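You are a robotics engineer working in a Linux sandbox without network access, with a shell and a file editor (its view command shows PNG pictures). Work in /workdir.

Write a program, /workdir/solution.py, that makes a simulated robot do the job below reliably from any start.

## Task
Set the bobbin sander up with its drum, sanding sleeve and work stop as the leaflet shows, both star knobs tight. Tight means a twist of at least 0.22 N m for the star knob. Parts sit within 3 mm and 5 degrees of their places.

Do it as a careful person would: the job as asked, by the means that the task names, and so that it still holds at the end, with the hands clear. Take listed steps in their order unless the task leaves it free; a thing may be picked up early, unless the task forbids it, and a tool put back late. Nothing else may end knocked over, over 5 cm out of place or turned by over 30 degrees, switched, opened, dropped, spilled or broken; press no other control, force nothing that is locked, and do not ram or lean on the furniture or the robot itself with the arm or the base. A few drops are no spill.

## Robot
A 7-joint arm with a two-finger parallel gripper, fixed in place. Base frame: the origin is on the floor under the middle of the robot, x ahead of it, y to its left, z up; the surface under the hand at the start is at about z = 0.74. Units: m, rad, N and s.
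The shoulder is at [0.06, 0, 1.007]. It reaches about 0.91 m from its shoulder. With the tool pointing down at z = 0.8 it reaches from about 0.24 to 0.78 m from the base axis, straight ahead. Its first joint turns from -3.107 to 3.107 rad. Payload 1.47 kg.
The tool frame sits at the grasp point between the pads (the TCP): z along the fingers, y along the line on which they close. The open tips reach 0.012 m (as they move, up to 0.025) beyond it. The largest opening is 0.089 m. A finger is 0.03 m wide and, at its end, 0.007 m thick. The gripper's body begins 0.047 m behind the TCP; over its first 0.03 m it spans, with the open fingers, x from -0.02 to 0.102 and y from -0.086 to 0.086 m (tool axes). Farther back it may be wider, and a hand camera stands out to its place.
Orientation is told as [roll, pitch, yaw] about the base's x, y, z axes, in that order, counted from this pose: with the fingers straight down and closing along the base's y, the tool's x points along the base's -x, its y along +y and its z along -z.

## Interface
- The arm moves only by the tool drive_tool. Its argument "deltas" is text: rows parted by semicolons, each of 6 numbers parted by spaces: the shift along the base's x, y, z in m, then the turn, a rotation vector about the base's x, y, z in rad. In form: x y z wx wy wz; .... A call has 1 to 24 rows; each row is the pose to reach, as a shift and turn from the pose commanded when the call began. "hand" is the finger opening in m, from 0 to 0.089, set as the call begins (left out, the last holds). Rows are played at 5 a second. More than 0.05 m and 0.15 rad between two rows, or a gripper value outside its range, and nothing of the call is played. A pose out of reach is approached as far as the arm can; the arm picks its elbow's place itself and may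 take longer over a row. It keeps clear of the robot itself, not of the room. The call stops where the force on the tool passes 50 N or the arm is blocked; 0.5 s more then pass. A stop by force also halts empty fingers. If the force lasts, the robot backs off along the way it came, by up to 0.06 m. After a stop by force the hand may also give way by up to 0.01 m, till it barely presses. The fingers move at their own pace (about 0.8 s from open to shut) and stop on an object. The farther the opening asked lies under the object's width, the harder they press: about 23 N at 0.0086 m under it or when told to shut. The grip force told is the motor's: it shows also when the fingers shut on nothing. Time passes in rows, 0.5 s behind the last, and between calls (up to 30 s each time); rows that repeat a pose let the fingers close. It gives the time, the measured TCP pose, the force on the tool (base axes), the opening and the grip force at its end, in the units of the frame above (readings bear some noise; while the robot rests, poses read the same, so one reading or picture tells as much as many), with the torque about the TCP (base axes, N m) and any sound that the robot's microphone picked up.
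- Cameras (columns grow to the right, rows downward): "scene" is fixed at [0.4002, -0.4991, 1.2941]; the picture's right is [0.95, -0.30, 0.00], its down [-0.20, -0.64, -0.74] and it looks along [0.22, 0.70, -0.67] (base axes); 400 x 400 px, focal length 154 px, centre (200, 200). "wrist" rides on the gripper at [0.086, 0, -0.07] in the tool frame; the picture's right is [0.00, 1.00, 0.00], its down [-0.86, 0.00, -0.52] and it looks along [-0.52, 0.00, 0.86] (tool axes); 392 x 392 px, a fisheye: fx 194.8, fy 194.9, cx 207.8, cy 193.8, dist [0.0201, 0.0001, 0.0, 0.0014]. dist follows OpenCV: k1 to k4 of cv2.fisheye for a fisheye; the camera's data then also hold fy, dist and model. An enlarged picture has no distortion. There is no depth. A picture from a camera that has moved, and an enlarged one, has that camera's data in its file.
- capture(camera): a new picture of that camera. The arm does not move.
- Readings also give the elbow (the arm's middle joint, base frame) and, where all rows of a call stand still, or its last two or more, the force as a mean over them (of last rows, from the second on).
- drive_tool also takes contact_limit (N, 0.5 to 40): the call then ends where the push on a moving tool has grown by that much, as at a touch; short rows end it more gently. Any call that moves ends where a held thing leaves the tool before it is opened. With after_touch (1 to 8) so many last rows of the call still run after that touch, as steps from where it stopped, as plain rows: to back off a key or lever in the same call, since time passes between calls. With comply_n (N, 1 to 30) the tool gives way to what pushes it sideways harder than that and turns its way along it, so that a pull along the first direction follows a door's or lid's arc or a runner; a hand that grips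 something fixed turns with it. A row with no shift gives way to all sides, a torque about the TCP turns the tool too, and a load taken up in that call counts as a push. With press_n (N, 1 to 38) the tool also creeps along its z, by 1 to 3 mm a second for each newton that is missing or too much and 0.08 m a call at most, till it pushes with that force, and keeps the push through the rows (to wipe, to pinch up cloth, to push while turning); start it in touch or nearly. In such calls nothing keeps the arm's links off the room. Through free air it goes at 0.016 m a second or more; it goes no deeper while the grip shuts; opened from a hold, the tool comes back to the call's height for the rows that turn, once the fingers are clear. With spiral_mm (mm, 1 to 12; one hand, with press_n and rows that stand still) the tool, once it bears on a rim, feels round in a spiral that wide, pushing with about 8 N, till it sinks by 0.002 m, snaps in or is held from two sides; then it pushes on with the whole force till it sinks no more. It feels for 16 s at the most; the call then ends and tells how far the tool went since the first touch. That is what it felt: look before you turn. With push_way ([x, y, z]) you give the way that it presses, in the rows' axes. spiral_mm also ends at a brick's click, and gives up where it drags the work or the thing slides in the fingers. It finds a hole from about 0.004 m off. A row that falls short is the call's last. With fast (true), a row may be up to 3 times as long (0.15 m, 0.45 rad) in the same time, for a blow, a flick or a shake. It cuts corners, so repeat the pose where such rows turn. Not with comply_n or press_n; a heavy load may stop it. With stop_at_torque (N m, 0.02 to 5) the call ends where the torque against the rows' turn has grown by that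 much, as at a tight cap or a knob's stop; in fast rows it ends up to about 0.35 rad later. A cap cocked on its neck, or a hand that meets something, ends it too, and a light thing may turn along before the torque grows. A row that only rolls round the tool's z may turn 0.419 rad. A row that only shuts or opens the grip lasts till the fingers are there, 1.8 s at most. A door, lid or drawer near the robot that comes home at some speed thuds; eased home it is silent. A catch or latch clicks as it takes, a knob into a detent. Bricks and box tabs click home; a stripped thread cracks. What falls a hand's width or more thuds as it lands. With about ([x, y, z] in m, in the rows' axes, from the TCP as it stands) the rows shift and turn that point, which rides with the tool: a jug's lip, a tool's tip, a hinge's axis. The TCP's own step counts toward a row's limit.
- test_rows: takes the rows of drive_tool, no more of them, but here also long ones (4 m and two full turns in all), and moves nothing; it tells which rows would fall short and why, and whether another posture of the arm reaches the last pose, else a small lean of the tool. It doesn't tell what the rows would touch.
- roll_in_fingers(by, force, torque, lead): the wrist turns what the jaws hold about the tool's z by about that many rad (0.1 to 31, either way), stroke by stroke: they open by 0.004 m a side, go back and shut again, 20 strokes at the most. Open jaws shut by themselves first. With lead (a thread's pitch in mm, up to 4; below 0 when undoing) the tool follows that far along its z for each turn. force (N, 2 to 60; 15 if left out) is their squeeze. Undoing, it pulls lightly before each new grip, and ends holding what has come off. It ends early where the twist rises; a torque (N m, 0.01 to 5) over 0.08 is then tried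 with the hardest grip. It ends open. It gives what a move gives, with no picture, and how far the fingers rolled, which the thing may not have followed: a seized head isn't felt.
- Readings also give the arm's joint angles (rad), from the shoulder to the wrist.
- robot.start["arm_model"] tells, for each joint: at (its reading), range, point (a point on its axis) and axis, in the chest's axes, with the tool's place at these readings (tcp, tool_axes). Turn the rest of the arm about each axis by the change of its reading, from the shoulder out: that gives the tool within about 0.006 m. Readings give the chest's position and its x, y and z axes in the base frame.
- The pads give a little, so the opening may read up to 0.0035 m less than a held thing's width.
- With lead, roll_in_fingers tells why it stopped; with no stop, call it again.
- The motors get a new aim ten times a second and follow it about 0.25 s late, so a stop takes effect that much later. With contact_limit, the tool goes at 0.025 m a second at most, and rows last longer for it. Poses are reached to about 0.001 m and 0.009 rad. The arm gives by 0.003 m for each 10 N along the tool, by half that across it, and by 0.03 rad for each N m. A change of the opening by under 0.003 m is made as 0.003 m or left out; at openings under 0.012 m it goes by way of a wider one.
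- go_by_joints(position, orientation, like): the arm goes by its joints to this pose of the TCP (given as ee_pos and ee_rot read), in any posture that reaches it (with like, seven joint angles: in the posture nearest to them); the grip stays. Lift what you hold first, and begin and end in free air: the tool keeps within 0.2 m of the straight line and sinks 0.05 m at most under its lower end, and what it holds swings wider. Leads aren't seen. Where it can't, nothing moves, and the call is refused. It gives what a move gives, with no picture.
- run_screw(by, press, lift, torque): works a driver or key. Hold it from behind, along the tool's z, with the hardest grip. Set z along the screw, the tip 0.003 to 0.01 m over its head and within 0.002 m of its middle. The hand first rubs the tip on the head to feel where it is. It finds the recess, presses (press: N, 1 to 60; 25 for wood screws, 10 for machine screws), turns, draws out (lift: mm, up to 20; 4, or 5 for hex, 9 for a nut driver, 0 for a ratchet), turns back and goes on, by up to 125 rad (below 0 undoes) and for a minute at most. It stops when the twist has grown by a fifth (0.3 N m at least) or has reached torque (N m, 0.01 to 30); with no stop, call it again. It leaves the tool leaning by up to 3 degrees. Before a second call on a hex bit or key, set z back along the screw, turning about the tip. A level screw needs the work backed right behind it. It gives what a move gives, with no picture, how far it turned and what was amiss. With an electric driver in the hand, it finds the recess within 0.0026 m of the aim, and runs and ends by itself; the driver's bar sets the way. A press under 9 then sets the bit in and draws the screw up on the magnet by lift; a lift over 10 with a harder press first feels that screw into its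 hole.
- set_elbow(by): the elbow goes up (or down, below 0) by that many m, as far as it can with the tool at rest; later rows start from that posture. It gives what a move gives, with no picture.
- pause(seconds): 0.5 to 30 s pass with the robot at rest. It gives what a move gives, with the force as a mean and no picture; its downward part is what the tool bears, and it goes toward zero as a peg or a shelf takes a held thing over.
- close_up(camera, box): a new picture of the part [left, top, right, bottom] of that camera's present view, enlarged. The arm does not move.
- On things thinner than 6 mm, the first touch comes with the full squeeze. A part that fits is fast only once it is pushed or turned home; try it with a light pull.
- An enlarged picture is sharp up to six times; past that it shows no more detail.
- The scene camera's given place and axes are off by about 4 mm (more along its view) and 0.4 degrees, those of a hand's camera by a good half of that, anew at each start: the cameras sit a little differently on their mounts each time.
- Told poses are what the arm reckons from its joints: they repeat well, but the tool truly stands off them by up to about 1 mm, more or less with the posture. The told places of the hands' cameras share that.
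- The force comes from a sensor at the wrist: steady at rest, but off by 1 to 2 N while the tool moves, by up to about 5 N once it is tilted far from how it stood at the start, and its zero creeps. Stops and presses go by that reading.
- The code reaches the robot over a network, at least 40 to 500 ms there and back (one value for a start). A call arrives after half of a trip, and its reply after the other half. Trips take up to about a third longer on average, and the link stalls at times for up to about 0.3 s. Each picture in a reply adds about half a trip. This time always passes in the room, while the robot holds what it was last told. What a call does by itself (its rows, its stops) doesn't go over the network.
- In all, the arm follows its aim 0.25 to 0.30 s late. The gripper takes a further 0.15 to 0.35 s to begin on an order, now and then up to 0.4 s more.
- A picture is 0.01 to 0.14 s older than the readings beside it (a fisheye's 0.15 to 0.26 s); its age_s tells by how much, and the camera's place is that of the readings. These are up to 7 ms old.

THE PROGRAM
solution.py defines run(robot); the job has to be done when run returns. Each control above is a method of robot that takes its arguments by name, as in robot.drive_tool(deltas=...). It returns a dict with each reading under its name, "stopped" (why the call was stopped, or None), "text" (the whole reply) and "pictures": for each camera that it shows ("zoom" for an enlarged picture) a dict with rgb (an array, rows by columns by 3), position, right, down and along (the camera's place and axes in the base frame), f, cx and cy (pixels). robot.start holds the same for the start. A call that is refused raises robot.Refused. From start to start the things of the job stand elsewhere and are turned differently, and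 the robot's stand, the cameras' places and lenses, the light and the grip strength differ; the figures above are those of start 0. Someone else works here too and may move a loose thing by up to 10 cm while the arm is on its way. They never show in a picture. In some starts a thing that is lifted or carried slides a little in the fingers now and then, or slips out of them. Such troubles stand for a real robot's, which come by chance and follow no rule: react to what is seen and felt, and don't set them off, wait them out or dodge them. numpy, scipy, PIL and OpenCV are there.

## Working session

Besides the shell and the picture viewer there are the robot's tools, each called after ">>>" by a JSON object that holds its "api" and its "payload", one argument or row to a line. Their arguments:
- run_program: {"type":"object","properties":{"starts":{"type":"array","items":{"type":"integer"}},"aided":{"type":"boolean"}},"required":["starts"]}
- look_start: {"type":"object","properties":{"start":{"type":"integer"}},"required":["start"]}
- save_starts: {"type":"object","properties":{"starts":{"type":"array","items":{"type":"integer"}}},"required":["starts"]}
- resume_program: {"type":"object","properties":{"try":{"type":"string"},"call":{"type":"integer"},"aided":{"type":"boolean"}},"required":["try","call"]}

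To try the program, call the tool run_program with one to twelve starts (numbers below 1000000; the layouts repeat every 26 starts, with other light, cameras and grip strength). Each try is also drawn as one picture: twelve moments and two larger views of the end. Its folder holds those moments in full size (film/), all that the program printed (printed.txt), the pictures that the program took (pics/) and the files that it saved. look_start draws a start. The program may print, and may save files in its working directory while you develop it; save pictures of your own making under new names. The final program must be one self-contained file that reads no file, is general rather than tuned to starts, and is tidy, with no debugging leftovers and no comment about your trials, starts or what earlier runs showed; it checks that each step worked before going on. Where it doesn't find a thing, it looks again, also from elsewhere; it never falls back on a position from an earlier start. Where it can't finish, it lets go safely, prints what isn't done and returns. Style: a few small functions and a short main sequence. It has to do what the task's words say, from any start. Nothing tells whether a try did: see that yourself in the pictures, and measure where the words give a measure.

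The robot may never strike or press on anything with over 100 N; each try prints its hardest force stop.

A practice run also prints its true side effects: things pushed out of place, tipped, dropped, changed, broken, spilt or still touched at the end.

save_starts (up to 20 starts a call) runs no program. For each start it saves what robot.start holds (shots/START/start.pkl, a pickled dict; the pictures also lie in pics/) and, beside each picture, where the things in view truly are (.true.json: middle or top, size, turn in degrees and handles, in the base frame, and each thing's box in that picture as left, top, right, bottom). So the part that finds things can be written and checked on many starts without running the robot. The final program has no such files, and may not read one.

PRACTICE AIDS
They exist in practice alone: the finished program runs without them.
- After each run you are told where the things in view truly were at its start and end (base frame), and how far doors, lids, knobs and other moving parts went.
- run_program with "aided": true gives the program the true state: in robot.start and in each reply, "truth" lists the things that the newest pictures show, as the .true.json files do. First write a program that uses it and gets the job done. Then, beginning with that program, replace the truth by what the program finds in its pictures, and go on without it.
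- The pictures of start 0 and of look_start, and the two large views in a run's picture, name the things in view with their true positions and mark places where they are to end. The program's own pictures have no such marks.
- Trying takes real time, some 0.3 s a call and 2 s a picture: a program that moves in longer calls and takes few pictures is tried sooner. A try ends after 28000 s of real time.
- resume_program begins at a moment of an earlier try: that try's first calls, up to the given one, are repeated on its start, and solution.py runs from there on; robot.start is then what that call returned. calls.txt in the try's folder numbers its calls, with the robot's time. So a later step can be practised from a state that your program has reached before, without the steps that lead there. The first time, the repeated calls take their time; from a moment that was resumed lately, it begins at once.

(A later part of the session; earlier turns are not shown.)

```bash
cd /workdir && cat dev/d_bench.py dev/e_moves.py
```

```text
# ---------------------------------------------------------------- finding things on the bench

CELL = 0.002
MAP_CORNER = np.array([-0.2, -0.7])
MAP_SHAPE = (850, 700)
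SPOTS = grid(*(low + np.arange(0, count, 2) * CELL for low, count in zip(MAP_CORNER, MAP_SHAPE[::-1])), [TABLE_Z])
BOARD_HEIGHT = 0.022
LEAFLET_SLOPE = np.array([0.186, 0.0, 0.265])
LEAFLET_HALF = np.array([0.0, 0.21, 0.0])
LOOSE = (RING, STOP, SLEEVE, DRUM, KNOB, WASHER)

Thing = namedtuple("Thing", "part pose")


def cells(points):
    """Where points lie on the maps of the bench, as pixel positions."""
    return (np.asarray(points)[..., :2] - MAP_CORNER) / CELL + 0.5


def paint(image, pixels, value):
    """Fills the convex outline of some pixel positions."""
    outline = cv2.convexHull(np.clip(pixels - 0.5, -5000, 5000).astype(np.float32))
    cv2.fillConvexPoly(image, np.round(outline).astype(np.int32), float(value))


def table_top(views, table):
    """A map of the table top: the outline of the largest stretch of its colour."""
    seen = np.max([view.sample(colour_map(view, table, "table"), SPOTS) * view.shows(SPOTS) for view in views], 0)
    seen = cv2.erode((seen > 0.5).astype(np.uint8).reshape(-1, MAP_SHAPE[0] // 2), np.ones((5, 5), np.uint8))
    labels = cv2.connectedComponents(seen)[1].ravel()
    top = np.zeros(MAP_SHAPE, np.float32)
    paint(top, cells(SPOTS[labels == np.bincount(labels)[1:].argmax() + 1]), 1)
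    return top


def leaflet_face(heights, sides):
    """Points on the leaflet, by shares of its slope and of its half width."""
    return grid(heights, sides) @ [LEAFLET_SLOPE, LEAFLET_HALF]


def find_leaflet(views, table, sander):
    """The pose of the middle of the leaflet's lower edge, which stands somewhere behind the sander."""
    heights, sides = np.linspace(0.04, 0.7, 10), np.linspace(-0.95, 0.95, 15)
    inner = np.r_[leaflet_face([0.03], sides), leaflet_face(heights, [-0.96, 0.96]), leaflet_face([0.2, 0.5], sides)]
    outer = np.r_[leaflet_face([-0.03, -0.1], sides), leaflet_face(heights, [-1.06, 1.06])]
    papers = [colour_map(view, table, "paper") for view in views]
    for view, paper in zip(views, papers):
        paint(paper, view.project(apply(sander, PLATE)), 0)
    best = np.array([0.2, 0.0, 0.0])
    for spans in ((0.1, 0.2, 0.5), (0.02, 0.04, 0.1), (0.005, 0.01, 0.02)):
        tries = best + grid(*(np.linspace(-span, span, 13) for span in spans))
        poses = np.array([sander @ frame((x, y, -PLATE_HEIGHT), yaw * UP) for x, y, yaw in tries])
        score = sum(view.sample(paper, apply_all(poses, inner)).sum(1) - view.sample(paper, apply_all(poses, outer)).sum(1)
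                    for view, paper in zip(views, papers))
        best = tries[score.argmax()]
    return poses[score.argmax()]


def rest_turns(part):
    """The ways in which a part can be turned when it rests on a level surface."""
    for tilt in part.tilts:
        span = part.period if tilt in (0, np.pi) else np.pi if tilt == np.pi / 2 else 2 * np.pi
        for yaw in np.arange(0, span - 0.01, 0.1 if part is STOP else 0.2) if span else [0]:
            yield Rotation.from_euler("yz", [tilt, yaw]).as_matrix()


def outline_score(view, likeness, corners):
    """For each set of corners: the share of its outline that lies on an edge with the part's colour inside."""
    pixels = view.project(corners)
    outline = np.take_along_axis(pixels, (pixels @ circle(1, count=16)[:, :2].T).argmax(1)[..., None], 1)
    sides = np.roll(outline, -1, 1) - outline
    lengths = np.linalg.norm(sides, axis=-1) + 1e-9
    marks = outline[:, :, None] + sides[:, :, None] * np.array([0.17, 0.5, 0.83])[:, None]
    stride = np.maximum(1.5, 0.003 * view.focal[0] / np.linalg.norm(corners[:, 0] - view.eye, axis=1))
    normals = (sides[..., ::-1] * (1, -1) / lengths[..., None] * stride[:, None, None])[:, :, None]
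    merit = lookup(likeness, marks - normals) * np.tanh(edge_strength(view.rgb, marks, normals, 1) / 0.12)
    merit *= 1 - 0.4 * lookup(likeness, marks + normals)
    return np.average(merit.mean(2), axis=1, weights=lengths)


def in_sight(view, points):
    """Which points a wide view shows near and steeply enough for finding a part there."""
    rays = points - view.eye
    return view.shows(points) & (np.hypot(rays[..., 0], rays[..., 1]) < -1.2 * rays[..., 2])


def along_sight(view, pose, heights):
    """The poses that lie on one line of sight with this one, at the given heights."""
    ray = pose[:3, 3] - view.eye
    return np.array([shifted(pose, ray * (height - pose[2, 3]) / ray[2]) for height in heights])


def best_rest(view, likeness, part, supports):
    """The resting pose of a part that suits the picture best, and its score; `supports` are the spots to try."""
    blobs = np.zeros(likeness.shape, np.uint8)
    cv2.drawContours(blobs, cv2.findContours((likeness > 0.4).astype(np.uint8), cv2.RETR_EXTERNAL,
                                             cv2.CHAIN_APPROX_SIMPLE)[0], -1, 1, -1)
    corners = part.points[::max(1, len(part.points) // 50)]
    best, found, trials = 0.0, None, {}
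    for turn in rest_turns(part):
        height = round(-(part.points @ turn[2]).min(), 4)
        if height not in trials:
            spots = supports + height * UP
            spots = spots[view.sample(blobs, spots) > 0]
            trials[height] = spots[in_sight(view, spots)]
        spots = trials[height]
        spots = spots[view.sample(blobs, spots[:, None] + 0.5 * corners[::3] @ turn.T).mean(1) > 0.8]
        if len(spots):
            scores = outline_score(view, likeness, spots[:, None] + corners @ turn.T)
            if scores.max() > best:
                best, found = scores.max(), frame(spots[scores.argmax()], turn)
    return found, best


def settle(view, part, pose):
    """Fits a resting part to a picture: it may shift and turn, and a flat one may lie on pegs or rails."""
    turns = part.period or abs(pose[2, 2]) < 0.95
    doubt = np.array([0.004, 0.004, 0.0005, 0.003, 0.003, 0.15 if turns else 1e-4])
    if part in (WASHER, RING):
        doubt[2] = 0.004
        if view.dist is not None:
            pose = refine(view, part, pose, doubt)[0]
            pose = best_match(view, part, along_sight(view, pose, TABLE_Z + np.arange(0.003, 0.034, 0.002)))
    if part is KNOB:
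        pose = refine(view, part, pose, doubt)[0]
        fits = [refine(view, part, pose @ frame(turn=yaw * UP), doubt) for yaw in (-0.35, 0, 0.35)]
        return max(fits, key=lambda fit: fit[1])
    return refine(view, part, pose, doubt)


class Bench:
    """What is known about the table and all that stands on it."""

    def __init__(self, table, sander, views):
        self.table, self.sander = table, sander
        self.top = table_top(views, table)
        self.leaflet = find_leaflet(views, table, sander)
        self.loose, self.fitted = [], []

    def supports(self, part):
        """The spots on which a part may rest: on the plate, on the table or, if flat, on the parts board."""
        spots = SPOTS[lookup(self.top, cells(SPOTS)) > 0]
        on_plate = np.all(np.abs(apply(inverse(self.sander), spots)[:, :2]) < PLATE_HALF, axis=1)
        levels = (0, BOARD_HEIGHT) if part in (WASHER, RING) else (0,)
        return np.concatenate([spots[on_plate] + PLATE_HEIGHT * UP] + [spots[~on_plate] + z * UP for z in levels])

    def spot(self, view):
        """The loose parts that a wide view shows."""
        free = np.ones(view.rgb.shape[:2], np.float32)
        paint(free, view.project(apply(self.leaflet, leaflet_face(np.linspace(0, 1, 9), np.linspace(-1, 1, 15)))), 0)
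        for part, pose in self.fitted:
            paint(free, view.project(apply(pose, part.points)), 0)
        found = []
        for part in LOOSE:
            likeness, supports = colour_map(view, self.table, part.colour), self.supports(part)
            for _ in range(self.left(part)):
                pose, score = best_rest(view, likeness * free, part, supports)
                if score < 0.5:
                    break
                pose, quality = settle(view, part, pose)
                sure = bool(quality > 0.45 and score + quality > (1.4 if part is KNOB else 1.15))
                L("    spot", part.name, pose[:3, 3], round(pose[2, 2], 2), round(score, 2), round(quality, 2), sure)  #D
                paint(free if sure else likeness, view.project(apply(pose, part.points)), 0)
                found += [Thing(part, pose)] * sure
        return found

    def update(self, view):
        """Takes in what a wide view shows, and gives that; what it does not show is remembered."""
        seen = self.spot(view)
        unseen = [old for old in self.loose
                  if not any(new.part is old.part and distance(new.pose, old.pose) < 0.04 for new in seen)]
        known = seen + sorted(unseen, key=lambda thing: in_sight(view, thing.pose[:3, 3]))
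        self.loose = [thing for part in LOOSE for thing in [one for one in known if one.part is part][:self.left(part)]]
        return seen

    def left(self, part):
        return part.count - sum(thing.part is part for thing in self.fitted)

    def forget(self, thing):
        self.loose = [other for other in self.loose if other.part is not thing.part
                      or distance(other.pose, thing.pose) > 0.03]

    def relief(self, things):
        """A map of heights: the table, the sander, the leaflet and these things."""
        posts = [circle(radius) + tip for radius, tip in ((0.0065, SPINDLE_TIP), (0.004, STUD_TIP), (0.004, PIN_TIP))]
        shapes = [apply(self.sander, points) for points in [PLATE] + posts]
        shapes += [apply(self.leaflet, leaflet_face([low, low + 0.05], [-1.04, 1.04])) for low in np.arange(0, 1, 0.05)]
        shapes += [apply(pose, part.points) for part, pose in things]
        heights = np.full(MAP_SHAPE, TABLE_Z, np.float32)
        for points in sorted(shapes, key=lambda points: points[:, 2].max()):
            paint(heights, cells(points), points[:, 2].max())
        return heights


# ---------------------------------------------------------------- keeping clear

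def widened(heights, gap):
    """A map of heights with all that stands on the table made wider by `gap`."""
    size = 2 * round(gap / CELL) + 1
    return cv2.dilate(heights, cv2.getStructuringElement(cv2.MORPH_ELLIPSE, (size, size)))


def headroom(heights, points):
    """How far the lowest of these points lies above a map of heights."""
    column, row = np.clip(cells(points).astype(int), 0, np.array(MAP_SHAPE[::-1]) - 1).T
    return (points[:, 2] - heights[row, column]).min()


class Room:
    """Judges poses of the hand by the arm's reach and by the room that they leave to the things around."""

    def __init__(self, heights):
        self.tight = widened(heights, 0.002)
        self.layers = [widened(heights, gap) + gap * (widened(heights, gap) > TABLE_Z + 0.001)
                       for gap in (0.006, 0.012, 0.02)]

    def strain(self, pose, points):
        """0 for an easy pose, more for an awkward one, and infinite for one that cannot be taken."""
        facing, margin, wrist = arm_terms(pose)[3], reach_margin(pose), wrist_of(pose)
        inner = np.hypot(*(wrist - SHOULDER)[:2])
        if margin < 0.004 or inner < 0.15 or abs(facing) > 2.6 or pose[2, 2] > -0.55:
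            return np.inf
        points = np.r_[apply(pose, points), wrist + circle(0.05, -0.035, 16), wrist + circle(0.025, -0.055, 8)]
        if headroom(self.tight, points) < 0.0005:
            return np.inf
        cramped = sum(cost for cost, layer in zip((2, 1, 0.3), self.layers) if headroom(layer, points) < 0)
        return cramped + 0.2 * facing ** 2 + ramp(margin, 0.02, 0.004) + ramp(inner, 0.23, 0.15)

    def best(self, choices):
        """Of (cost, pose, points, anything more), the one of least cost and strain; None if none can be taken."""
        best, least = None, np.inf
        for choice in sorted(choices, key=lambda choice: choice[0]):
            if choice[0] >= least:
                break
            total = choice[0] + self.strain(*choice[1:3])
            if total < least:
                best, least = choice, total
        return best


def route(start, goal, points, heights):
    """Poses that lead round the arm's base from start to goal, with the points above the map of heights."""
    first, last = arm_terms(start), arm_terms(goal)
    count = int(np.linalg.norm((last - first) / (0.025, 0.025 / max(first[0], last[0]), 0.03, 0.1, 0.1, 0.1))) + 2
    routes = []
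    for bow in (0, 0.06, 0.12):
        terms = np.linspace(first, last, count)
        terms[:, 0] -= bow * np.sqrt(np.abs(np.sin(np.linspace(0, np.pi, count))))
        needed = np.array([term[2] - min(0, headroom(heights, apply(arm_pose(*term), points))) for term in terms])
        needed = np.max([needed, np.r_[needed[0], needed[:-1]], np.r_[needed[1:], needed[-1]]], axis=0)
        terms[:, 2] = np.minimum(np.maximum.accumulate(needed), np.maximum.accumulate(needed[::-1])[::-1])
        routes.append((terms[:, 2].max() + 0.7 * bow, [within_reach(arm_pose(*term)) for term in terms]))
    return min(routes, key=lambda choice: choice[0])[1]


def travel(arm, bench, goal, load=None, opening=None):
    """Takes the hand to a pose in free air. `load` are the points of a held part in tool axes; an empty hand stays
    above the height of all loose parts, since they may have been moved."""
    heights = widened(bench.relief(bench.loose + bench.fitted), 0.016) + 0.012
    points = hand_points(arm.width, opening or arm.width)
    if load is None:
        heights = np.maximum(heights, FREE_HEIGHT)
    else:
        points = np.r_[points, load]
    poses = route(arm.pose, goal, points, heights)
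    options = {} if opening is None else {"hand": opening}
    stopped = arm.follow(poses + [goal], **options)
    if stopped:
        raise Trouble(f"the arm stopped on its way: {stopped}")
```

```bash
cd /workdir && cat dev/f_take.py dev/g_fit.py dev/z_main.py dev/dbg.py
```

```text
# ---------------------------------------------------------------- looking round

def first_look(arm):
    """Finds the sander roughly; gives the table's colour and the sander's pose."""
    for angle in (0.35, 0.9, -0.2):
        pose = arm_pose(0.42, angle, 1.1, lean=0.35)
        arm.call("go_by_joints", position=pose[:3, 3].tolist(), like=[angle, -0.3, 0, 1.5, 0, 1.6, 0],
                 orientation=Rotation.from_matrix(pose[:3, :3] @ DOWN).as_euler("xyz").tolist())
        view = arm.look()
        table = table_colour(view)
        sander = spot_sander(view, table)
        if sander is not None:
            return table, sander
    raise Trouble("the sander is not seen")


def lookout(sander, side):
    """A pose from which the camera overlooks the bench to one side of the sander."""
    return arm_pose(0.46, bearing(apply(sander, (0, side, 0))), 1.06, lean=0.45)


def survey(arm):
    """Measures the sander and the camera's mount, and takes stock of the bench."""
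    table, sander = first_look(arm)
    above, angle = sander[:3, 3] + 0.19 * UP, bearing(sander[:3, 3])
    views = []
    for facing, lean in ((0, 0.7), (1, 0), (2, 0), (0, 0), (-2, 0), (-1, 0)):
        arm.move(within_reach(hand_pose(above, angle + facing, lean)))
        views.append(arm.look())
    arm.mount, sander = calibrate(views, sander)
    sides = []
    for side in (-0.3, 0.0, 0.27):
        arm.move(lookout(sander, side))
        sides.append(arm.look())
    bench = Bench(table, sander, sides)
    for view in sides[1:2] + sides[::2]:
        bench.update(view)
    return bench


def find(arm, bench, part):
    """A loose part of this kind; if none is known, the arm looks round for one."""
    for side in (-0.3, 0.27, 0.0, -0.55, 0.5, None):
        things = [thing for thing in bench.loose if thing.part is part]
        if things:
            return min(things, key=lambda thing: arm_terms(thing.pose)[0] - thing.pose[2, 2])
        if side is None:
            raise Trouble(f"no {part.name} is seen")
        travel(arm, bench, lookout(bench.sander, side), opening=OPEN)
        bench.update(arm.look())


# ---------------------------------------------------------------- taking a part

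FREE_HEIGHT = TABLE_Z + 0.105

# The width between the pads, the openings for the approach, the points to grip in the part's frame, how far the
# pads' lowest corner goes under them, and the leans of the hand; of each, the best comes first.
Handling = namedtuple("Handling", "width openings points depths leans")
HANDLING = {
    WASHER: Handling(0.054, (0.068, 0.061), [(0, 0, 0)], (0.008, 0.002), (0.7, 0.9, 0.35, 0)),
    RING: Handling(0.0175, (0.034, 0.026), [(0, 0.0375, 0), (0, -0.0375, 0)], (0.002,), (0.8, 0.9, 0.35, 0)),
    DRUM: Handling(0.048, (0.07, 0.056), [(0, 0, 0.031)], (0.015,), (0, 0.35, 0.7, 0.9, -0.7)),
    SLEEVE: Handling(0.054, (0.074, 0.062), [(0, 0, 0.031)], (0.015,), (0, 0.35, 0.7, 0.9, -0.7)),
    KNOB: Handling(0.035, (0.056, 0.045), [(0, 0, 0.006)], (0.008,), (0, 0.35, 0.7, 0.9)),
    STOP: Handling(0.038, (0.058, 0.045), [(0, 0, 0), (-0.025, 0, 0), (-0.055, 0, 0)], (0.007, -0.001), (0.7, 0.35, 0.9, 0)),
}
Grip = namedtuple("Grip", "hand part opening direct")


def pad_point(width, lean, depth):
    """The point in tool axes that lies midway across the pads, `depth` above their lowest corner."""
    sine = abs(np.sin(lean))
    run = min(0.016, depth / (2 * sine + 1e-9))
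    return np.array([np.sign(lean) * (run - 0.016), 0, tip_reach(width) - (depth - run * sine) / np.cos(lean)])


def holds(part):
    """The ways to hold a part, as (cost, the hand's pose in the part's frame)."""
    way = HANDLING[part]
    rolls = (0, 0.15, -0.15, 0.3, -0.3, 0.45, -0.45) if part is STOP else (0,)
    for point, depth, lean, roll in product(way.points, way.depths, way.leans, rolls):
        hand = hand_pose((0, 0, 0), 0, lean, roll)
        hand[:3, 3] = point + 0.022 * abs(roll) * UP - apply(hand, pad_point(way.width, lean, depth))
        yield 0.7 * way.leans.index(lean) + 3 * way.depths.index(depth) + 20 * abs(point[0]) + 8 * abs(roll), hand


def yaws(period):
    return [frame(turn=yaw * UP) for yaw in np.arange(0, 2 * np.pi - 0.01, period or np.pi / 18)]


def choose_hold(bench, thing, step):
    """The hand's pose for taking a thing, and whether it can be fitted in that hold or has to be set down first."""
    part, pose = thing
    way = HANDLING[part]
    others = [other for other in bench.loose if distance(other.pose, pose) > 0.015]
    room = Room(bench.relief(others + bench.fitted))
    ends = [pose, pose @ frame(turn=(np.pi, 0, 0))] if part in (DRUM, SLEEVE) else [pose]
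    at_sander = Room(bench.relief(others + step.obstacles(bench)))
    choices = []
    for cost, hold in holds(part):
        direct = step.release(bench, at_sander, hold) is not None
        for end, yaw, opening in product(ends, yaws(part.period), way.openings):
            grip = Grip(end @ yaw @ hold, end @ yaw, opening, direct)
            total = cost + 6 * (not direct) + 1.5 * way.openings.index(opening)
            choices.append((total, grip.hand, hand_points(way.width, opening), grip))
    best = room.best(choices)
    if best is None:
        raise Trouble(f"the hand cannot get at the {part.name}")
    L("    hold", part.name, round(best[0], 2), arm_terms(best[1]), best[3][2:], round(reach_margin(best[1]), 3))  #D
    return best[3]


def close_look(arm, part, pose):
    """A resting part's pose from an enlarged picture, and how well it fits."""
    return settle(arm.zoom(apply(pose, part.points)), part, pose)


def over(pose):
    """The pose from which the hand goes down to this one."""
    lowest = apply(pose, hand_points(OPEN / 2))[:, 2].min()
    return within_reach(raised(pose, max(0.04, FREE_HEIGHT + 0.005 - lowest)))


def approach(arm, bench, step):
    """Brings the open hand over a loose part; gives the hand's pose for the grip, the part's pose and whether the
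    part can be fitted from that hold."""
    part = step.part
    for _ in range(8):
        thing = find(arm, bench, part)
        travel(arm, bench, over(choose_hold(bench, thing, step).hand), opening=OPEN)
        seen = [new for new in bench.update(arm.look()) if new.part is part and distance(new.pose, thing.pose) < 0.035]
        if not seen:
            bench.forget(thing)
            continue
        pose, quality = close_look(arm, part, seen[0].pose)
        D("close", part, pose, quality)  #D
        if quality > 0.5:
            return choose_hold(bench, Thing(part, pose), step)
        bench.forget(thing)
    raise Trouble(f"the {part.name} is not seen clearly")


def take(arm, bench, step):
    """Grips and lifts a loose part; gives the hand's pose in the part's frame and whether it suits the fitting."""
    part, way = step.part, HANDLING[step.part]
    grip, pose, opening, direct = approach(arm, bench, step)
    hold = inverse(pose) @ grip
    if distance(arm.pose, over(grip)) > 0.01 or np.linalg.norm(turn_between(arm.pose, grip)) > 0.1:
        travel(arm, bench, over(grip))
    arm.set_fingers(opening)
    arm.follow([within_reach(raised(grip, 0.04)), grip], contact_limit=4)
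    if distance(arm.pose, grip) > 0.003:
        raise Trouble(f"the fingers touched something beside the {part.name}")
    arm.look()
    found, quality = close_look(arm, part, pose)
    D("between", part, found, quality)  #D
    if quality < 0.5 or distance(found, pose) > 0.005:
        raise Trouble(f"the {part.name} is no longer between the fingers")
    arm.move(shifted(grip, (found[:3, 3] - pose[:3, 3]) * (1, 1, 0)), contact_limit=4)
    arm.set_fingers(way.width - 0.011)
    if not way.width - 0.005 < arm.width < way.width + 0.005:
        raise Trouble(f"the fingers did not close on the {part.name}")
    bench.forget(Thing(part, pose))
    if arm.move(within_reach(raised(arm.pose, 0.02)), step=0.01):
        raise Trouble(f"the {part.name} was not lifted")
    return hold, direct


def set_down(arm, bench, part, hold):
    """Stands a held part on a free spot where the hand can take it in any way."""
    heights = bench.relief(bench.loose + bench.fitted)
    free = cv2.distanceTransform(((heights < TABLE_Z + 0.001) & (bench.top > 0)).astype(np.uint8), cv2.DIST_L2, 5)
    radius = np.hypot(*(SPOTS - SHOULDER)[:, :2].T)
    merit = (np.minimum(lookup(free, cells(SPOTS)) * CELL, 0.11) - 0.1 * np.linalg.norm(SPOTS - arm.position, axis=1)
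             - np.maximum(np.abs(radius - 0.54) - 0.12, 0))
    spot = frame(SPOTS[merit.argmax()] + part.half[2] * UP)
    best = Room(heights).best([(0, spot @ yaw @ hold, hand_points(arm.width), spot @ yaw) for yaw in yaws(0)])
    if best is None:
        raise Trouble(f"there is no room to set the {part.name} down")
    travel(arm, bench, raised(best[1], 0.02), load=apply(inverse(hold), part.points))
    arm.move(raised(best[1], -0.003), step=0.004, contact_limit=2)
    arm.set_fingers(HANDLING[part].openings[0])
    arm.move(over(arm.pose))
    bench.loose.append(Thing(part, best[3]))


# ---------------------------------------------------------------- fitting a part

class Step:
    """A step of the leaflet: a part goes down over the post with this `tip` to its `seat`, both in the sander's
    frame. The fingers let go of it `drop` above the seat."""

    def __init__(self, name, part, seat, tip, drop):
        self.name, self.part, self.seat, self.drop = name, part, frame(seat), drop
        self.entry = tip[2] + part.half[2] - seat[2]

    def obstacles(self, bench):
        """The fitted parts that the hand has to keep clear of; it works close to those on the same axis."""
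        seat = bench.sander @ self.seat
        return [thing for thing in bench.fitted if np.linalg.norm(thing.pose[:2, 3] - seat[:2, 3]) > 0.05]

    def release(self, bench, room, hold):
        """The best (cost, hand's pose, part's seat in the sander's frame, drop) for letting go from this hold."""
        lean, roll = arm_terms(hold)[4:]
        if abs(roll) > 0.01 or lean < -0.01 or (self.part is KNOB and lean > 0.01):
            return None
        way = HANDLING[self.part]
        seats = [self.seat @ yaw for yaw in yaws(np.pi if self.part is STOP else np.pi / 9)]
        drops = (self.drop, 0.07) if self.part is WASHER else (self.drop,)
        choices = [(100 * drop, raised(bench.sander @ seat @ hold, drop + 0.003), hand_points(way.width + 0.008), seat, drop)
                   for seat in seats for drop in drops
                   if reach_margin(raised(bench.sander @ seat @ hold, self.entry + 0.008)) > 0.004]
        return room.best(choices)


STEPS = (
    Step("lower washer", WASHER, (0, 0, -0.013), SPINDLE_TIP, 0.02),
    Step("throat ring", RING, (0, 0, -0.004), SPINDLE_TIP, 0.005),
    Step("rubber drum", DRUM, (0, 0, 0.035), SPINDLE_TIP, 0.0),
    Step("sanding sleeve", SLEEVE, (0, 0, 0.035), SPINDLE_TIP, 0.0),
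    Step("upper washer", WASHER, (0, 0, 0.083), SPINDLE_TIP, 0.006),
    Step("spindle's star knob", KNOB, (0, 0, 0.0995), SPINDLE_TIP, 0.008),
    Step("work stop", STOP, (0, STUD_TIP[1], 0.011), STUD_TIP, 0.0),
    Step("stud's star knob", KNOB, (*STUD_TIP[:2], 0.0355), STUD_TIP, 0.008),
)


def squeezed(part, width):
    """The look of a part between the pads: the drum and the sleeve give in the grip."""
    if part not in (DRUM, SLEEVE):
        return part
    share = min(1, (width + 0.0003) / (2 * part.half[1]))
    scale = np.array([1 + (1 - share) / 3, share, 1])
    return Part(part.name, part.count, part.colour, [piece * scale for piece in part.pieces],
                [rim * scale for rim in part.rims])


def measure_hold(arm, part, hold):
    """The hand's pose in the held part's frame, from the newest look and an enlarged picture."""
    shape, expected = squeezed(part, arm.width), arm.pose @ inverse(hold)
    doubt = np.array([0.002, 0.002, 0.002, 0.02, 0.02, 0.03 if part.period else 1e-4])
    pose = refine(arm.wide, shape, expected, doubt)[0]
    pose, quality = refine(arm.zoom(apply(pose, part.points)), shape, pose, doubt, expected)
    D("held", part, pose, quality, expected)  #D
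    if quality < 0.5:
        raise Trouble(f"the {part.name} is not seen in the fingers")
    return inverse(pose) @ arm.pose


def line_up(arm, bench, step, seat, hold, height):
    """Steers the held part to `height` over its seat; gives the hand's pose with the part seated, and the hold."""
    for _ in range(3):
        sander = sander_in(arm.look(), bench.sander)
        hold = measure_hold(arm, step.part, hold)
        seated = sander @ seat @ hold
        miss = np.linalg.norm((arm.pose @ inverse(hold) - sander @ seat)[:2, 3])
        turn = np.linalg.norm(turn_between(arm.pose, seated))
        L("    line_up", round(miss * 1000, 2), round(turn, 3), (sander - bench.sander)[:3, 3] * 1000)  #D
        if miss < 0.0005 and turn < 0.02:
            break
        arm.move(raised(seated, height), contact_limit=4)
    return seated, hold


def lower(arm, seated, drop):
    """Lowers the hand by feel toward `drop` above its seated pose; gives how far above that pose it ends."""
    for _ in range(4):
        before = arm.position[2]
        stopped = arm.move(raised(seated, drop), step=0.01, contact_limit=4)
        if not stopped or before - arm.position[2] < 0.001:
            break
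    return arm.position[2] - seated[2, 3]


def put_on(arm, bench, step, hold):
    """Carries a held part to the sander, lowers it over its post and lets go."""
    part = step.part
    seat, drop = step.release(bench, Room(bench.relief(bench.loose + step.obstacles(bench))), hold)[3:]
    hover = step.entry + 0.008
    travel(arm, bench, raised(bench.sander @ seat @ hold, hover), load=apply(inverse(hold), part.points))
    seated, hold = line_up(arm, bench, step, seat, hold, hover)
    if part is RING:
        lower(arm, seated, 0.018)
        seated, hold = line_up(arm, bench, step, seat, hold, 0.018)
    left = lower(arm, seated, drop - 0.001)
    L("    left", round(left * 1000, 1), "drop", drop)  #D
    D("lowered", part, arm.pose @ inverse(hold), 0, look=arm)  #D
    arm.set_fingers(HANDLING[part].width + 0.008)
    return seat


def tighten(arm, bench, step):
    """Screws a knob down, stroke by stroke, till the twist rises."""
    seat = bench.sander @ step.seat
    angle = bearing(seat[:3, 3])
    height = seat[2, 3] + 0.008 + 0.023
    start = 1.5 if step.seat[1, 3] == 0 else 2.7
    for stroke in range(25):
        position = np.r_[seat[:2, 3], height]
        arm.follow([hand_pose(position, angle + facing) for facing in np.linspace(arm_terms(arm.pose)[3], start, 4)], hand=0.054)
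        if arm.call("roll_in_fingers", by=np.pi, torque=0.33, lead=1.25):
            break
        height -= 0.0005
    L("    strokes", stroke)  #D


def check(arm, bench, step, seat):
    """Tells where the part is, in its seat's frame."""
    pose = bench.sander @ seat
    arm.move(within_reach(raised(arm.pose, max(0.03, bench.sander[2, 3] + 0.15 - arm.position[2]))))
    pose = sander_in(arm.look(), bench.sander) @ seat
    found, quality = refine(arm.zoom(apply(pose, step.part.points)), step.part, pose,
                            np.array([0.001, 0.001, 0.003, 0.03, 0.03, 0.3 if step.part.period else 1e-4]))
    D("check", step.part, found, quality, pose)  #D


def fit(arm, bench, step):
    hold, direct = take(arm, bench, step)
    if not direct:
        set_down(arm, bench, step.part, hold)
        hold, direct = take(arm, bench, step)
    seat = put_on(arm, bench, step, hold)
    if step.part is KNOB:
        tighten(arm, bench, step)
    check(arm, bench, step, seat)
    bench.fitted.append(Thing(step.part, bench.sander @ step.seat))


def run(robot):
    robot = Spy(robot)  #D
    arm = Arm(robot)
    bench = survey(arm)
    keep(arm, bench)  #D
    for step in STEPS:
        L("STEP", step.name)  #D
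        try:
            fit(arm, bench, step)
        except Trouble as trouble:
            print(step.name, trouble)
            L("TROUBLE", trouble); arm.look(); robot.capture(camera="scene")  #D
            return


import pickle as _pickle
np.set_printoptions(precision=4,suppress=True,linewidth=200)
_log=open('log.txt','w')
def L(*a):
    print(*a,file=_log,flush=True)
_TN={'washer':'drum washer'}
_ST={'truth':[],'n':0}
def D(tag,part,pose,quality,expected=None,look=None):
    if look is not None: look.look()
    ts=[t for t in _ST['truth'] or [] if t['name']==_TN.get(part.name,part.name)]
    t=min(ts,key=lambda t:np.linalg.norm(t['centre']-pose[:3,3])) if ts else None
    s=f"    {tag} {part.name} @{_ST['n']} {pose[:3,3]} q={quality:.2f} tilt={np.round(np.degrees(pose[:2,2]),1)}"
    if expected is not None: s+=f" off={np.round(apply(inverse(expected),pose[:3,3])*1000,1)} rot={np.round(np.degrees(Rotation.from_matrix(expected[:3,:3].T@pose[:3,:3]).as_rotvec()),1)}"
    if t: s+=f" | true {t['centre']} tilt {t['tilt']} yaw {t['yaw']} err={np.round((pose[:3,3]-t['centre'])*1000,1)}"
    L(s)
    _pickle.dump(dict(tag=tag,part=part.name,pose=pose,quality=quality,expected=expected,true=t),open('note%03d_%s.pkl'%(_ST['n'],tag),'wb'))
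def keep(arm,bench):
    _pickle.dump(dict(S=bench.sander,mount=arm.mount,table=bench.table,leaflet=bench.leaflet,top=bench.top.astype(bool)),open('data.pkl','wb'))
    L('S',bench.sander[:3,3],np.degrees(np.arctan2(bench.sander[1,0],bench.sander[0,0])),'mount',arm.mount[:3,3]*1000)
class Spy:
    def __init__(s,robot): s.r=robot; s.start=robot.start; s.Refused=robot.Refused; s.n=0; s.last=robot.start
    def __getattr__(s,name):
        def f(**k):
            s.n+=1; _ST['n']=s.n
            try: r=getattr(s.r,name)(**k)
            except s.Refused as e:
                L(f"  #{s.n} {name} REFUSED {e}"); raise
            if 'ee_pos' in r:
                s.last=r
                kk={a:(round(b,4) if isinstance(b,float) else b) for a,b in k.items() if a not in('deltas','like','orientation','position')}
                if 'deltas' in k: kk['n']=k['deltas'].count(';')+1
                extra=[l for l in r['text'].split('\n') if not l.startswith(('t:','ee_','wrist_f','ft_t','grip_','joint','elbow','chest'))]
                extra=' '.join(extra).replace('the force on the tool changed by as much as was asked; the commanded pose now lies on the row\'s line, as far along as the tool got','CONTACT')
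                L(f"  #{s.n} {name[:5]} {kk} t={r['t']} p={r['ee_pos']} r={r['ee_rot']} F={r['wrist_force']} T={r['ft_torque']} w={r['grip_width']} g={r['grip_force']} J={np.round(r['joint angles'],1).tolist()}",extra)
            elif r.get('pictures'):
                l=s.last
                if name=='capture': _ST['truth']=r.get('truth')
                p=dict(list(r['pictures'].values())[0]); p['rgb']=cv2.imencode('.png',p['rgb'])[1]
                _pickle.dump(dict(reading={a:b for a,b in l.items() if a!='pictures'},truth=r.get('truth'),pic=p,camera=k['camera']),open('pic%03d.pkl'%s.n,'wb'))
                L(f"  #{s.n} {name}")
            return r
        return f
```

```bash
cd /workdir && cat dev/sm dev/lg dev/show.py dev/tl.py; ls runs/009_start0 | head -30; dev/sm 009_start0 | head -120
```

```text
#!/bin/bash
# short summary of a run's log
sed 's/ J=\[[^]]*\]//; s/ mean force: \[[^]]*\]//; s/contact_limit/cl/' runs/$1/log.txt | grep -E "STEP|TROUBLE|held|line_up|left|check|stopped|strokes|lowered|NOTE|sound" | grep -v "roll_.*strokes: [0-9]*$" | sed 's/ F=.* w=/ w=/; s/ | true/ |/' | cut -c1-200
#!/bin/bash
# lg run [from-pattern] [lines]
sed 's/ J=\[[^]]*\]//; s/ T=\[[^]]*\]//; s/ mean force.*\]//; s/contact_limit/cl/' runs/$1/log.txt | grep -v '^  #[0-9]* \(capture\|close_up\)' | grep -m1 -A${3:-30} -- "$2" | cut -c1-230
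import sys
exec(open('/workdir/dev/tl.py').read())
d=sys.argv[1]; cols=int(sys.argv[2]); size=int(sys.argv[3]); ims=[]
for a in sys.argv[4:]:
    dd,n=(a.split(':') if ':' in a else (d,a)); n=int(n); v=load(dd,n); items=[]
    for f in glob.glob('/workdir/runs/'+dd+'/note%03d_*.pkl'%n):
        q=pickle.load(open(f,'rb')); items.append((PARTS[q['part']],q['pose']))
    ims.append(draw(v,items,k=2,text=a))
sheet(ims,cols,size=size)
import pickle,glob,json,os,re,time
from PIL import Image, ImageDraw
_src=''.join(open('/workdir/dev/'+f).read() for f in sorted(os.listdir('/workdir/dev')) if re.match(r'[a-y]_.*\.py$',f))
exec(compile(_src,'src','exec'))
np.set_printoptions(precision=2,suppress=True,linewidth=200)
CAMT=None
def loadpic(f):
    p=json.load(open(f[:-4]+'.json')); p['rgb']=np.array(Image.open(f).convert('RGB')); return p
def runviews(d):
    """views of a run in order, with readings and truth"""
    fs=[f for f in sorted(glob.glob(d+'/pics/*.png'),key=lambda f:int(os.path.basename(f).split('_')[0])) if not os.path.basename(f).startswith('000')]
    ps=sorted(glob.glob(d+'/pic*.pkl'),key=lambda f:int(re.findall(r'(\d+)\.pkl',f)[0])); data=pickle.load(open(d+'/data.pkl','rb')); out={}
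    assert len(fs)==len(ps),(len(fs),len(ps))
    for f,p in zip(fs,ps):
        q=pickle.load(open(p,'rb')); r=q['reading']
        H=frame(r['ee_pos'],Rotation.from_euler('xyz',r['ee_rot']).as_matrix()@DOWN)
        v=View(loadpic(f),data['mount'],H,r['grip_width']); v.truth=q['truth']; v.file=f; v.call=int(re.findall(r'(\d+)\.pkl',p)[0])
        out[int(os.path.basename(f).split('_')[0])]=v
    return out,data
NAMES={'drum washer':WASHER,'throat ring':RING,'rubber drum':DRUM,'sanding sleeve':SLEEVE,'star knob':KNOB,'work stop':STOP}
def tpose(t): return frame(t['centre'],np.radians(t['yaw']+(90 if t['name']=='work stop' else 0))*UP)
def draw(v,items,k=2,text=''):
    im=Image.fromarray(v.rgb.astype(np.uint8)).resize((len(v.rgb)*k,)*2,Image.BICUBIC); D=ImageDraw.Draw(im)
    for part,pose,*c in items:
        p,n=contour(v,part,pose)
        for u in v.project(apply(pose,p))*k: D.rectangle([u[0]-.5,u[1]-.5,u[0]+.5,u[1]+.5],fill=c[0] if c else (0,255,0))
    D.text((2,2),text,fill=(255,255,0)); return im
def sheet(ims,cols,f='/tmp/a.png',size=None):
    if size: ims=[i.resize((size,size),Image.LANCZOS) for i in ims]
    w=ims[0].size[0]; M=Image.new('RGB',(w*cols,w*((len(ims)+cols-1)//cols)))
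    for i,im in enumerate(ims): M.paste(im,(i%cols*w,i//cols*w))
    M.save(f)
def tilt(T): return np.degrees(T[:2,2])
def hand_from(p):
    axes=np.array([p['right'],p['down'],p['along']]).T
    cam=frame([0.086,0,-0.07],Rotation.from_matrix(np.array([[0,1,0],[-0.857,0,-0.515],[-0.515,0,0.857]]).T).as_matrix())
    return frame(p['position'],Rotation.from_matrix(axes).as_matrix())@inverse(cam)
def views006(s):
    d=f'/workdir/runs/006_start{s}'; data=pickle.load(open(d+'/data.pkl','rb')); out=[]
    for f in sorted(glob.glob(d+'/pics/*_wrist.png'))[1:]:
        p=loadpic(f); v=View(p,data['mount'],hand_from(p),0.0887); v.file=f; out.append(v)
    return out,data

def heading(pose): return np.arctan2(-pose[0, 1], pose[1, 1])
def L(*a): pass
def D(*a,**k): pass
def load(d,n):
    """view number n of a run"""
    if not d.startswith('/'): d='/workdir/runs/'+d
    q=pickle.load(open(d+'/pic%03d.pkl'%n,'rb')); r=q['reading']; p=q['pic']; p['rgb']=cv2.imdecode(p['rgb'],1)
    data=pickle.load(open(d+'/data.pkl','rb')) if os.path.exists(d+'/data.pkl') else dict(mount=np.eye(4))
    H=frame(r['ee_pos'],Rotation.from_euler('xyz',r['ee_rot']).as_matrix()@DOWN)
    v=View(p,data['mount'] if q['camera']=='wrist' else np.eye(4),H,r['grip_width']); v.truth=q['truth']; v.data=data; v.reading=r
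    return v
def bench_of(d):
    if not d.startswith('/'): d='/workdir/runs/'+d
    data=pickle.load(open(d+'/data.pkl','rb')); B=Bench.__new__(Bench)
    B.table,B.sander,B.top,B.leaflet,B.loose,B.fitted=data['table'],data['S'],data['top'].astype(np.float32),data['leaflet'],[],[]
    return B
PARTS={p.name:p for p in LOOSE}
calls.txt
data.pkl
film
film.png
log.txt
note044_close.pkl
note049_between.pkl
note057_held.pkl
note062_lowered.pkl
note068_check.pkl
note073_close.pkl
note079_between.pkl
note086_held.pkl
note091_held.pkl
note095_held.pkl
note100_held.pkl
note104_held.pkl
note108_held.pkl
note111_lowered.pkl
note117_check.pkl
note122_close.pkl
note127_between.pkl
note135_held.pkl
note139_held.pkl
note142_lowered.pkl
note148_check.pkl
note157_close.pkl
note163_between.pkl
note171_held.pkl
note175_held.pkl
STEP lower washer
    held washer @57 [0.5554 0.1097 0.8773] q=0.82 tilt=[0.1 0.8] off=[ 0.9 -0.6  0.8] rot=[-0.5  0.2 -0. ] | [0.555, 0.11, 0.877] tilt 1 yaw -95.0 err=[ 0.4 -0.3  0.3]
    line_up 0.32 0.014 [ 0.2615 -0.372  -0.2723]
  #58 drive {'cl': 4, 'n': 11} t=82.1 p=[0.5514, 0.1087, 0.8702] r=[-0.005, 0.7, -2.793] w=0.0533 g=22.7 stopped in row 4: CONTACT
  #59 drive {'cl': 4, 'n': 9} t=83.0 p=[0.5514, 0.1087, 0.87] r=[-0.005, 0.7, -2.793] w=0.0533 g=22.6 stopped in row 1: CONTACT
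    left 100.0 drop 0.02
    lowered washer @62 [0.5556 0.1097 0.8517] q=0.00 tilt=[0.1 0.3] | [0.556, 0.11, 0.851] tilt 3 yaw -95.0 err=[-0.4 -0.3  0.7]
    check washer @68 [0.5542 0.1096 0.7495] q=0.88 tilt=[-0.6 -0.3] off=[-0.6  0.1 -2.5] rot=[ 0.1 -0.7  0. ] | [0.555, 0.11, 0.753] tilt 0 yaw -107.0 err=[-0.8 -0.4 -3.5]
STEP throat ring
    held throat ring @86 [0.5537 0.1094 0.8782] q=0.91 tilt=[-0.7  1.2] off=[-1.6 -0.1  0.2] rot=[-1.2 -0.5  0. ] | [0.554, 0.11, 0.88] tilt 1 yaw -98.0 err=[-0.3 -0.6 -1.8]
    line_up 1.39 0.024 [ 0.1737 -0.1291 -0.0072]
    held throat ring @91 [0.5553 0.1092 0.8782] q=0.92 tilt=[-0.4  0.6] off=[ 0.3 -0.3 -0.4] rot=[-0.4 -0.1  0. ] | [0.556, 0.11, 0.88] tilt 1 yaw -98.0 err=[-0.7 -0.8 -1.8]
    line_up 0.56 0.013 [ 0.1373 -0.2948  0.033 ]
    held throat ring @95 [0.5548 0.1095 0.8777] q=0.94 tilt=[-0.2  0.1] off=[ 0.   0.1 -0. ] rot=[-0.1 -0.1  0. ] | [0.555, 0.11, 0.879] tilt 1 yaw -98.0 err=[-0.2 -0.5 -1.3]
    line_up 0.38 0.008 [ 0.2133 -0.2311  0.2022]
    held throat ring @100 [0.5541 0.1102 0.7795] q=0.82 tilt=[ 0.4 -0.1] off=[-0.2  0.2 -0.1] rot=[ 0.1  0.1 -0. ] | [0.555, 0.111, 0.781] tilt 2 yaw -98.0 err=[-0.9 -0.8 -1.5]
    line_up 0.88 0.007 [-0.0011 -0.2776 -0.4593]
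    held throat ring @104 [0.555  0.1099 0.7784] q=0.83 tilt=[-0.1  0. ] off=[-0.2 -0.2  0.1] rot=[ 0.  0. -0.] | [0.556, 0.11, 0.78] tilt 1 yaw -98.0 err=[-1.  -0.1 -1.6]
    line_up 0.55 0.002 [-0.2834 -0.4163 -0.4486]
    held throat ring @108 [0.555  0.1099 0.7784] q=0.82 tilt=[-0.1 -0. ] off=[-0.1 -0.   0. ] rot=[ 0. -0. -0.] | [0.556, 0.11, 0.78] tilt 1 yaw -98.0 err=[-1.  -0.1 -1.6]
    line_up 0.49 0.002 [-0.2566 -0.3923 -0.4245]
    left 5.0 drop 0.005
    lowered throat ring @111 [0.5544 0.109  0.7659] q=0.00 tilt=[-0.3  0.2] | [0.555, 0.11, 0.769] tilt 1 yaw -98.0 err=[-0.6 -1.  -3.1]
    check throat ring @117 [0.5547 0.1101 0.7661] q=0.94 tilt=[ 0.8 -1. ] off=[-0.4  0.5  5.2] rot=[1.2 0.4 0. ] | [0.555, 0.111, 0.762] tilt 0 yaw -98.0 err=[-0.3 -0.9  4.1]
STEP rubber drum
    held rubber drum @135 [0.5535 0.1093 0.9189] q=0.88 tilt=[ 0.3 -0.4] off=[-2.  -0.6 -0.7] rot=[ 0.2 -0.1  0. ] | [0.555, 0.11, 0.92] tilt 1 yaw 49.0 err=[-1.5 -0.7 -1.1]
    line_up 1.43 0.01 [ 0.0843 -0.4905 -0.0105]
    held rubber drum @139 [0.5549 0.1096 0.9186] q=0.88 tilt=[-0.3  0.3] off=[-0.  -0.2 -0. ] rot=[-0.1  0.   0. ] | [0.556, 0.111, 0.919] tilt 0 yaw 49.0 err=[-1.1 -1.4 -0.4]
    line_up 0.17 0.007 [-0.1425 -0.4729 -0.0191]
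    left -0.3 drop 0.0
    lowered rubber drum @142 [0.5544 0.109  0.7998] q=0.00 tilt=[-0.3 -0.1] | [0.556, 0.11, 0.801] tilt 0 yaw 49.0 err=[-1.6 -1.  -1.2]
    check rubber drum @148 [0.5548 0.1097 0.8005] q=0.88 tilt=[-0.1 -0.1] off=[0.  0.2 0.5] rot=[ 0.  -0.1 -0. ] | [0.555, 0.11, 0.801] tilt 0 yaw 49.0 err=[-0.2 -0.3 -0.5]
STEP sanding sleeve
    held sanding sleeve @171 [0.5554 0.1095 0.9183] q=0.88 tilt=[-0.5  0.6] off=[-0.1 -0.6 -0.2] rot=[-0.4 -0.2 -0. ] | [0.556, 0.11, 0.919] tilt 1 yaw -104.0 err=[-0.6 -0.5 -0.7]
    line_up 0.63 0.013 [-0.1187 -0.4866 -0.2594]
    held sanding sleeve @175 [0.5553 0.1098 0.9183] q=0.86 tilt=[-0.1 -0.1] off=[ 0.2  0.1 -0. ] rot=[ 0. -0. -0.] | [0.556, 0.11, 0.919] tilt 0 yaw -105.0 err=[-0.7 -0.2 -0.7]
    line_up 0.66 0.005 [-0.1724 -0.3548  0.0262]
    held sanding sleeve @179 [0.5555 0.1099 0.9195] q=0.88 tilt=[-0.2 -0.1] off=[ 0.2 -0.1  0.3] rot=[-0.  -0.1  0. ] | [0.556, 0.11, 0.92] tilt 0 yaw -104.0 err=[-0.5 -0.1 -0.5]
    line_up 0.68 0.006 [-0.0864 -0.2523  0.1992]
    left 0.2 drop 0.0
    lowered sanding sleeve @183 [0.555  0.1099 0.8005] q=0.00 tilt=[0. 0.] | [0.556, 0.111, 0.801] tilt 0 yaw -105.0 err=[-1.  -1.1 -0.5]
    check sanding sleeve @189 [0.5548 0.1101 0.7995] q=0.81 tilt=[-0.5 -0.2] off=[ 0.1  0.6 -0.3] rot=[ 0.  -0.5 -0. ] | [0.556, 0.111, 0.801] tilt 0 yaw -105.0 err=[-1.2 -0.9 -1.5]
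STEP upper washer
    held washer @206 [0.5553 0.1097 0.8783] q=0.82 tilt=[0.3 0.6] off=[-0.2 -0.5  0.8] rot=[-0.2  0.3  0. ] | [0.556, 0.11, 0.878] tilt 1 yaw -96.0 err=[-0.7 -0.3  0.3]
    line_up 0.64 0.012 [-0.2524 -0.4766 -0.2341]
    held washer @210 [0.5545 0.1104 0.8771] q=0.81 tilt=[0.2 0.4] off=[0.4 0.3 0.3] rot=[-0.2  0.1  0. ] | [0.555, 0.111, 0.877] tilt 0 yaw -96.0 err=[-0.5 -0.6  0.1]
    line_up 0.53 0.009 [-0.0703  0.0019 -0.253 ]
    held washer @215 [0.5549 0.1096 0.8768] q=0.83 tilt=[-0.4  0.1] off=[ 0.  -0.5 -0. ] rot=[-0.1  0.1  0. ] | [0.555, 0.11, 0.877] tilt 1 yaw -96.0 err=[-0.1 -0.4 -0.2]
    line_up 0.14 0.008 [ 0.1846 -0.4416 -0.1073]
    left 5.0 drop 0.006
    lowered washer @218 [0.5553 0.1093 0.8529] q=0.00 tilt=[ 0.1 -0. ] | [0.556, 0.11, 0.853] tilt 0 yaw -96.0 err=[-0.7 -0.7 -0.1]
    check washer @223 [0.5544 0.1093 0.8497] q=0.82 tilt=[0.4 0.4] off=[-0.6  0.1  1.8] rot=[-0.2  0.5  0. ] | [0.555, 0.11, 0.849] tilt 0 yaw -95.0 err=[-0.6 -0.7  0.7]
STEP spindle's star knob
    held star knob @241 [0.5539 0.1085 0.8872] q=0.92 tilt=[0.1 0.1] off=[-0.9 -0.6  0.5] rot=[-0.2  0.  -0.1] | [0.554, 0.109, 0.887] tilt 0 yaw -40.0 err=[-0.1 -0.5  0.2]
    line_up 1.28 0.005 [-0.1427 -0.5265 -0.2172]
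    held star knob @245 [0.5551 0.1092 0.887 ] q=0.92 tilt=[0.1 0.1] off=[ 0.2  0.1 -0. ] rot=[-0.   0.   0.1] | [0.555, 0.11, 0.887] tilt 0 yaw -39.0 err=[ 0.1 -0.8  0. ]
    line_up 0.5 0.007 [-0.1195 -0.4737 -0.2229]
    held star knob @249 [0.5546 0.1104 0.8879] q=0.92 tilt=[-0.3  0.3] off=[ 0.   0.1 -0.1] rot=[-0.  0.  0.] | [0.554, 0.111, 0.888] tilt 0 yaw -40.0 err=[ 0.6 -0.6 -0.1]
    line_up 0.91 0.008 [ 0.0074 -0.5169 -0.0997]
  #251 drive {'cl': 4, 'n': 2} t=309.1 p=[0.5557, 0.1105, 0.895] r=[-0.005, 0.0, -2.793] w=0.0353 g=22.6 stopped in row 2: CONTACT
    left 8.6 drop 0.008
    lowered star knob @254 [0.5552 0.1099 0.8731] q=0.00 tilt=[ 0.1 -0. ] | [0.555, 0.11, 0.873] tilt 0 yaw -40.0 err=[ 0.2 -0.1  0.1]
  #293 roll_ {'by': 3.1416, 'torque': 0.33, 'lead': 1.25} t=519.7 p=[0.5546, 0.1097, 0.8902] r=[0.0, 0.002, -2.024] w=0.0536 g=0.1 fingers rolled: 0.349 strokes: 2 stopped: the twist at the wrist rose
    strokes 12
    check star knob @298 [0.5548 0.1098 0.8644] q=0.31 tilt=[-0.2  0.3] off=[ 0.1 -0.  -0.1] rot=[-0.3 -0.1 -5.7] | [0.555, 0.11, 0.865] tilt 0 yaw -57.0 err=[-0.2 -0.2 -0.6]
STEP work stop
    held work stop @317 [0.5544 0.2093 0.82  ] q=0.96 tilt=[ 0.5 -0.1] off=[-0.1 -0.9 -0.3] rot=[ 0.1  0.6 -0.1] | [0.556, 0.21, 0.821] tilt 0 yaw -90.0 err=[-1.6 -0.7 -1. ]
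    line_up 0.56 0.008 [-0.5684 -0.1712  0.3186]
    held work stop @322 [0.5539 0.2099 0.8212] q=0.97 tilt=[0.3 0. ] off=[0.2 0.2 0.1] rot=[0.  0.3 0.1] | [0.555, 0.211, 0.822] tilt 0 yaw -90.0 err=[-1.1 -1.1 -0.8]
    line_up 0.33 0.006 [-0.5523  0.0838  0.4826]
    left 0.0 drop 0.0
    lowered work stop @325 [0.5549 0.2102 0.7766] q=0.00 tilt=[-0.1  0.1] | [0.556, 0.211, 0.777] tilt 0 yaw -90.0 err=[-1.1 -0.8 -0.4]
    check work stop @331 [0.5549 0.2099 0.7748] q=0.95 tilt=[0.1 0.1] off=[ 0.2  0.2 -1.5] rot=[-0.1  0.1 -0.1] | [0.556, 0.211, 0.777] tilt 0 yaw -90.0 err=[-1.1 -1.1 -2.2]
STEP stud's star knob
    held star knob @351 [0.5163 0.2091 0.8239] q=0.92 tilt=[0.1 0.5] off=[-0.3 -0.7 -0.3] rot=[-0.2 -0.1 -0.1] | [0.516, 0.21, 0.824] tilt 0 yaw 20.0 err=[ 0.3 -0.9 -0.1]
    line_up 0.7 0.01 [-0.4925 -0.3016 -0.1138]
    held star knob @355 [0.5166 0.2101 0.8241] q=0.91 tilt=[-0.1  0.1] off=[-0.1  0.2  0.4] rot=[-0. -0. -0.] | [0.516, 0.211, 0.824] tilt 0 yaw 20.0 err=[ 0.6 -0.9  0.1]
    line_up 0.23 0.006 [-0.8646  0.019   0.0217]
  #356 drive {'cl': 4, 'n': 2} t=600.6 p=[0.5172, 0.2102, 0.8317] r=[-0.004, 0.0, -2.798] w=0.0353 g=22.8 stopped in row 2: CONTACT
  #357 drive {'cl': 4, 'n': 1} t=601.7 p=[0.5172, 0.2102, 0.8317] r=[-0.004, 0.0, -2.798] w=0.0353 g=22.9 stopped in row 1: CONTACT
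    left 8.9 drop 0.008
    lowered star knob @359 [0.517  0.2097 0.8095] q=0.00 tilt=[-0.1 -0.1] | [0.517, 0.21, 0.809] tilt 0 yaw 20.0 err=[-0.  -0.3  0.5]
  #396 roll_ {'by': 3.1416, 'torque': 0.33, 'lead': 1.25} t=799.2 p=[0.5166, 0.2095, 0.8251] r=[-0.003, 0.003, -2.018] w=0.0577 g=0.0 fingers rolled: 2.321 strokes: 3 stopped: the twist at the wrist r
    strokes 11
    check star knob @400 [0.517 0.21  0.802] q=0.74 tilt=[ 0.3 -0.1] off=[0.3 0.  1.3] rot=[ 0.2  0.2 -6.2] | [0.517, 0.21, 0.801] tilt 0 yaw 13.0 err=[ 0. -0.  1.]
```

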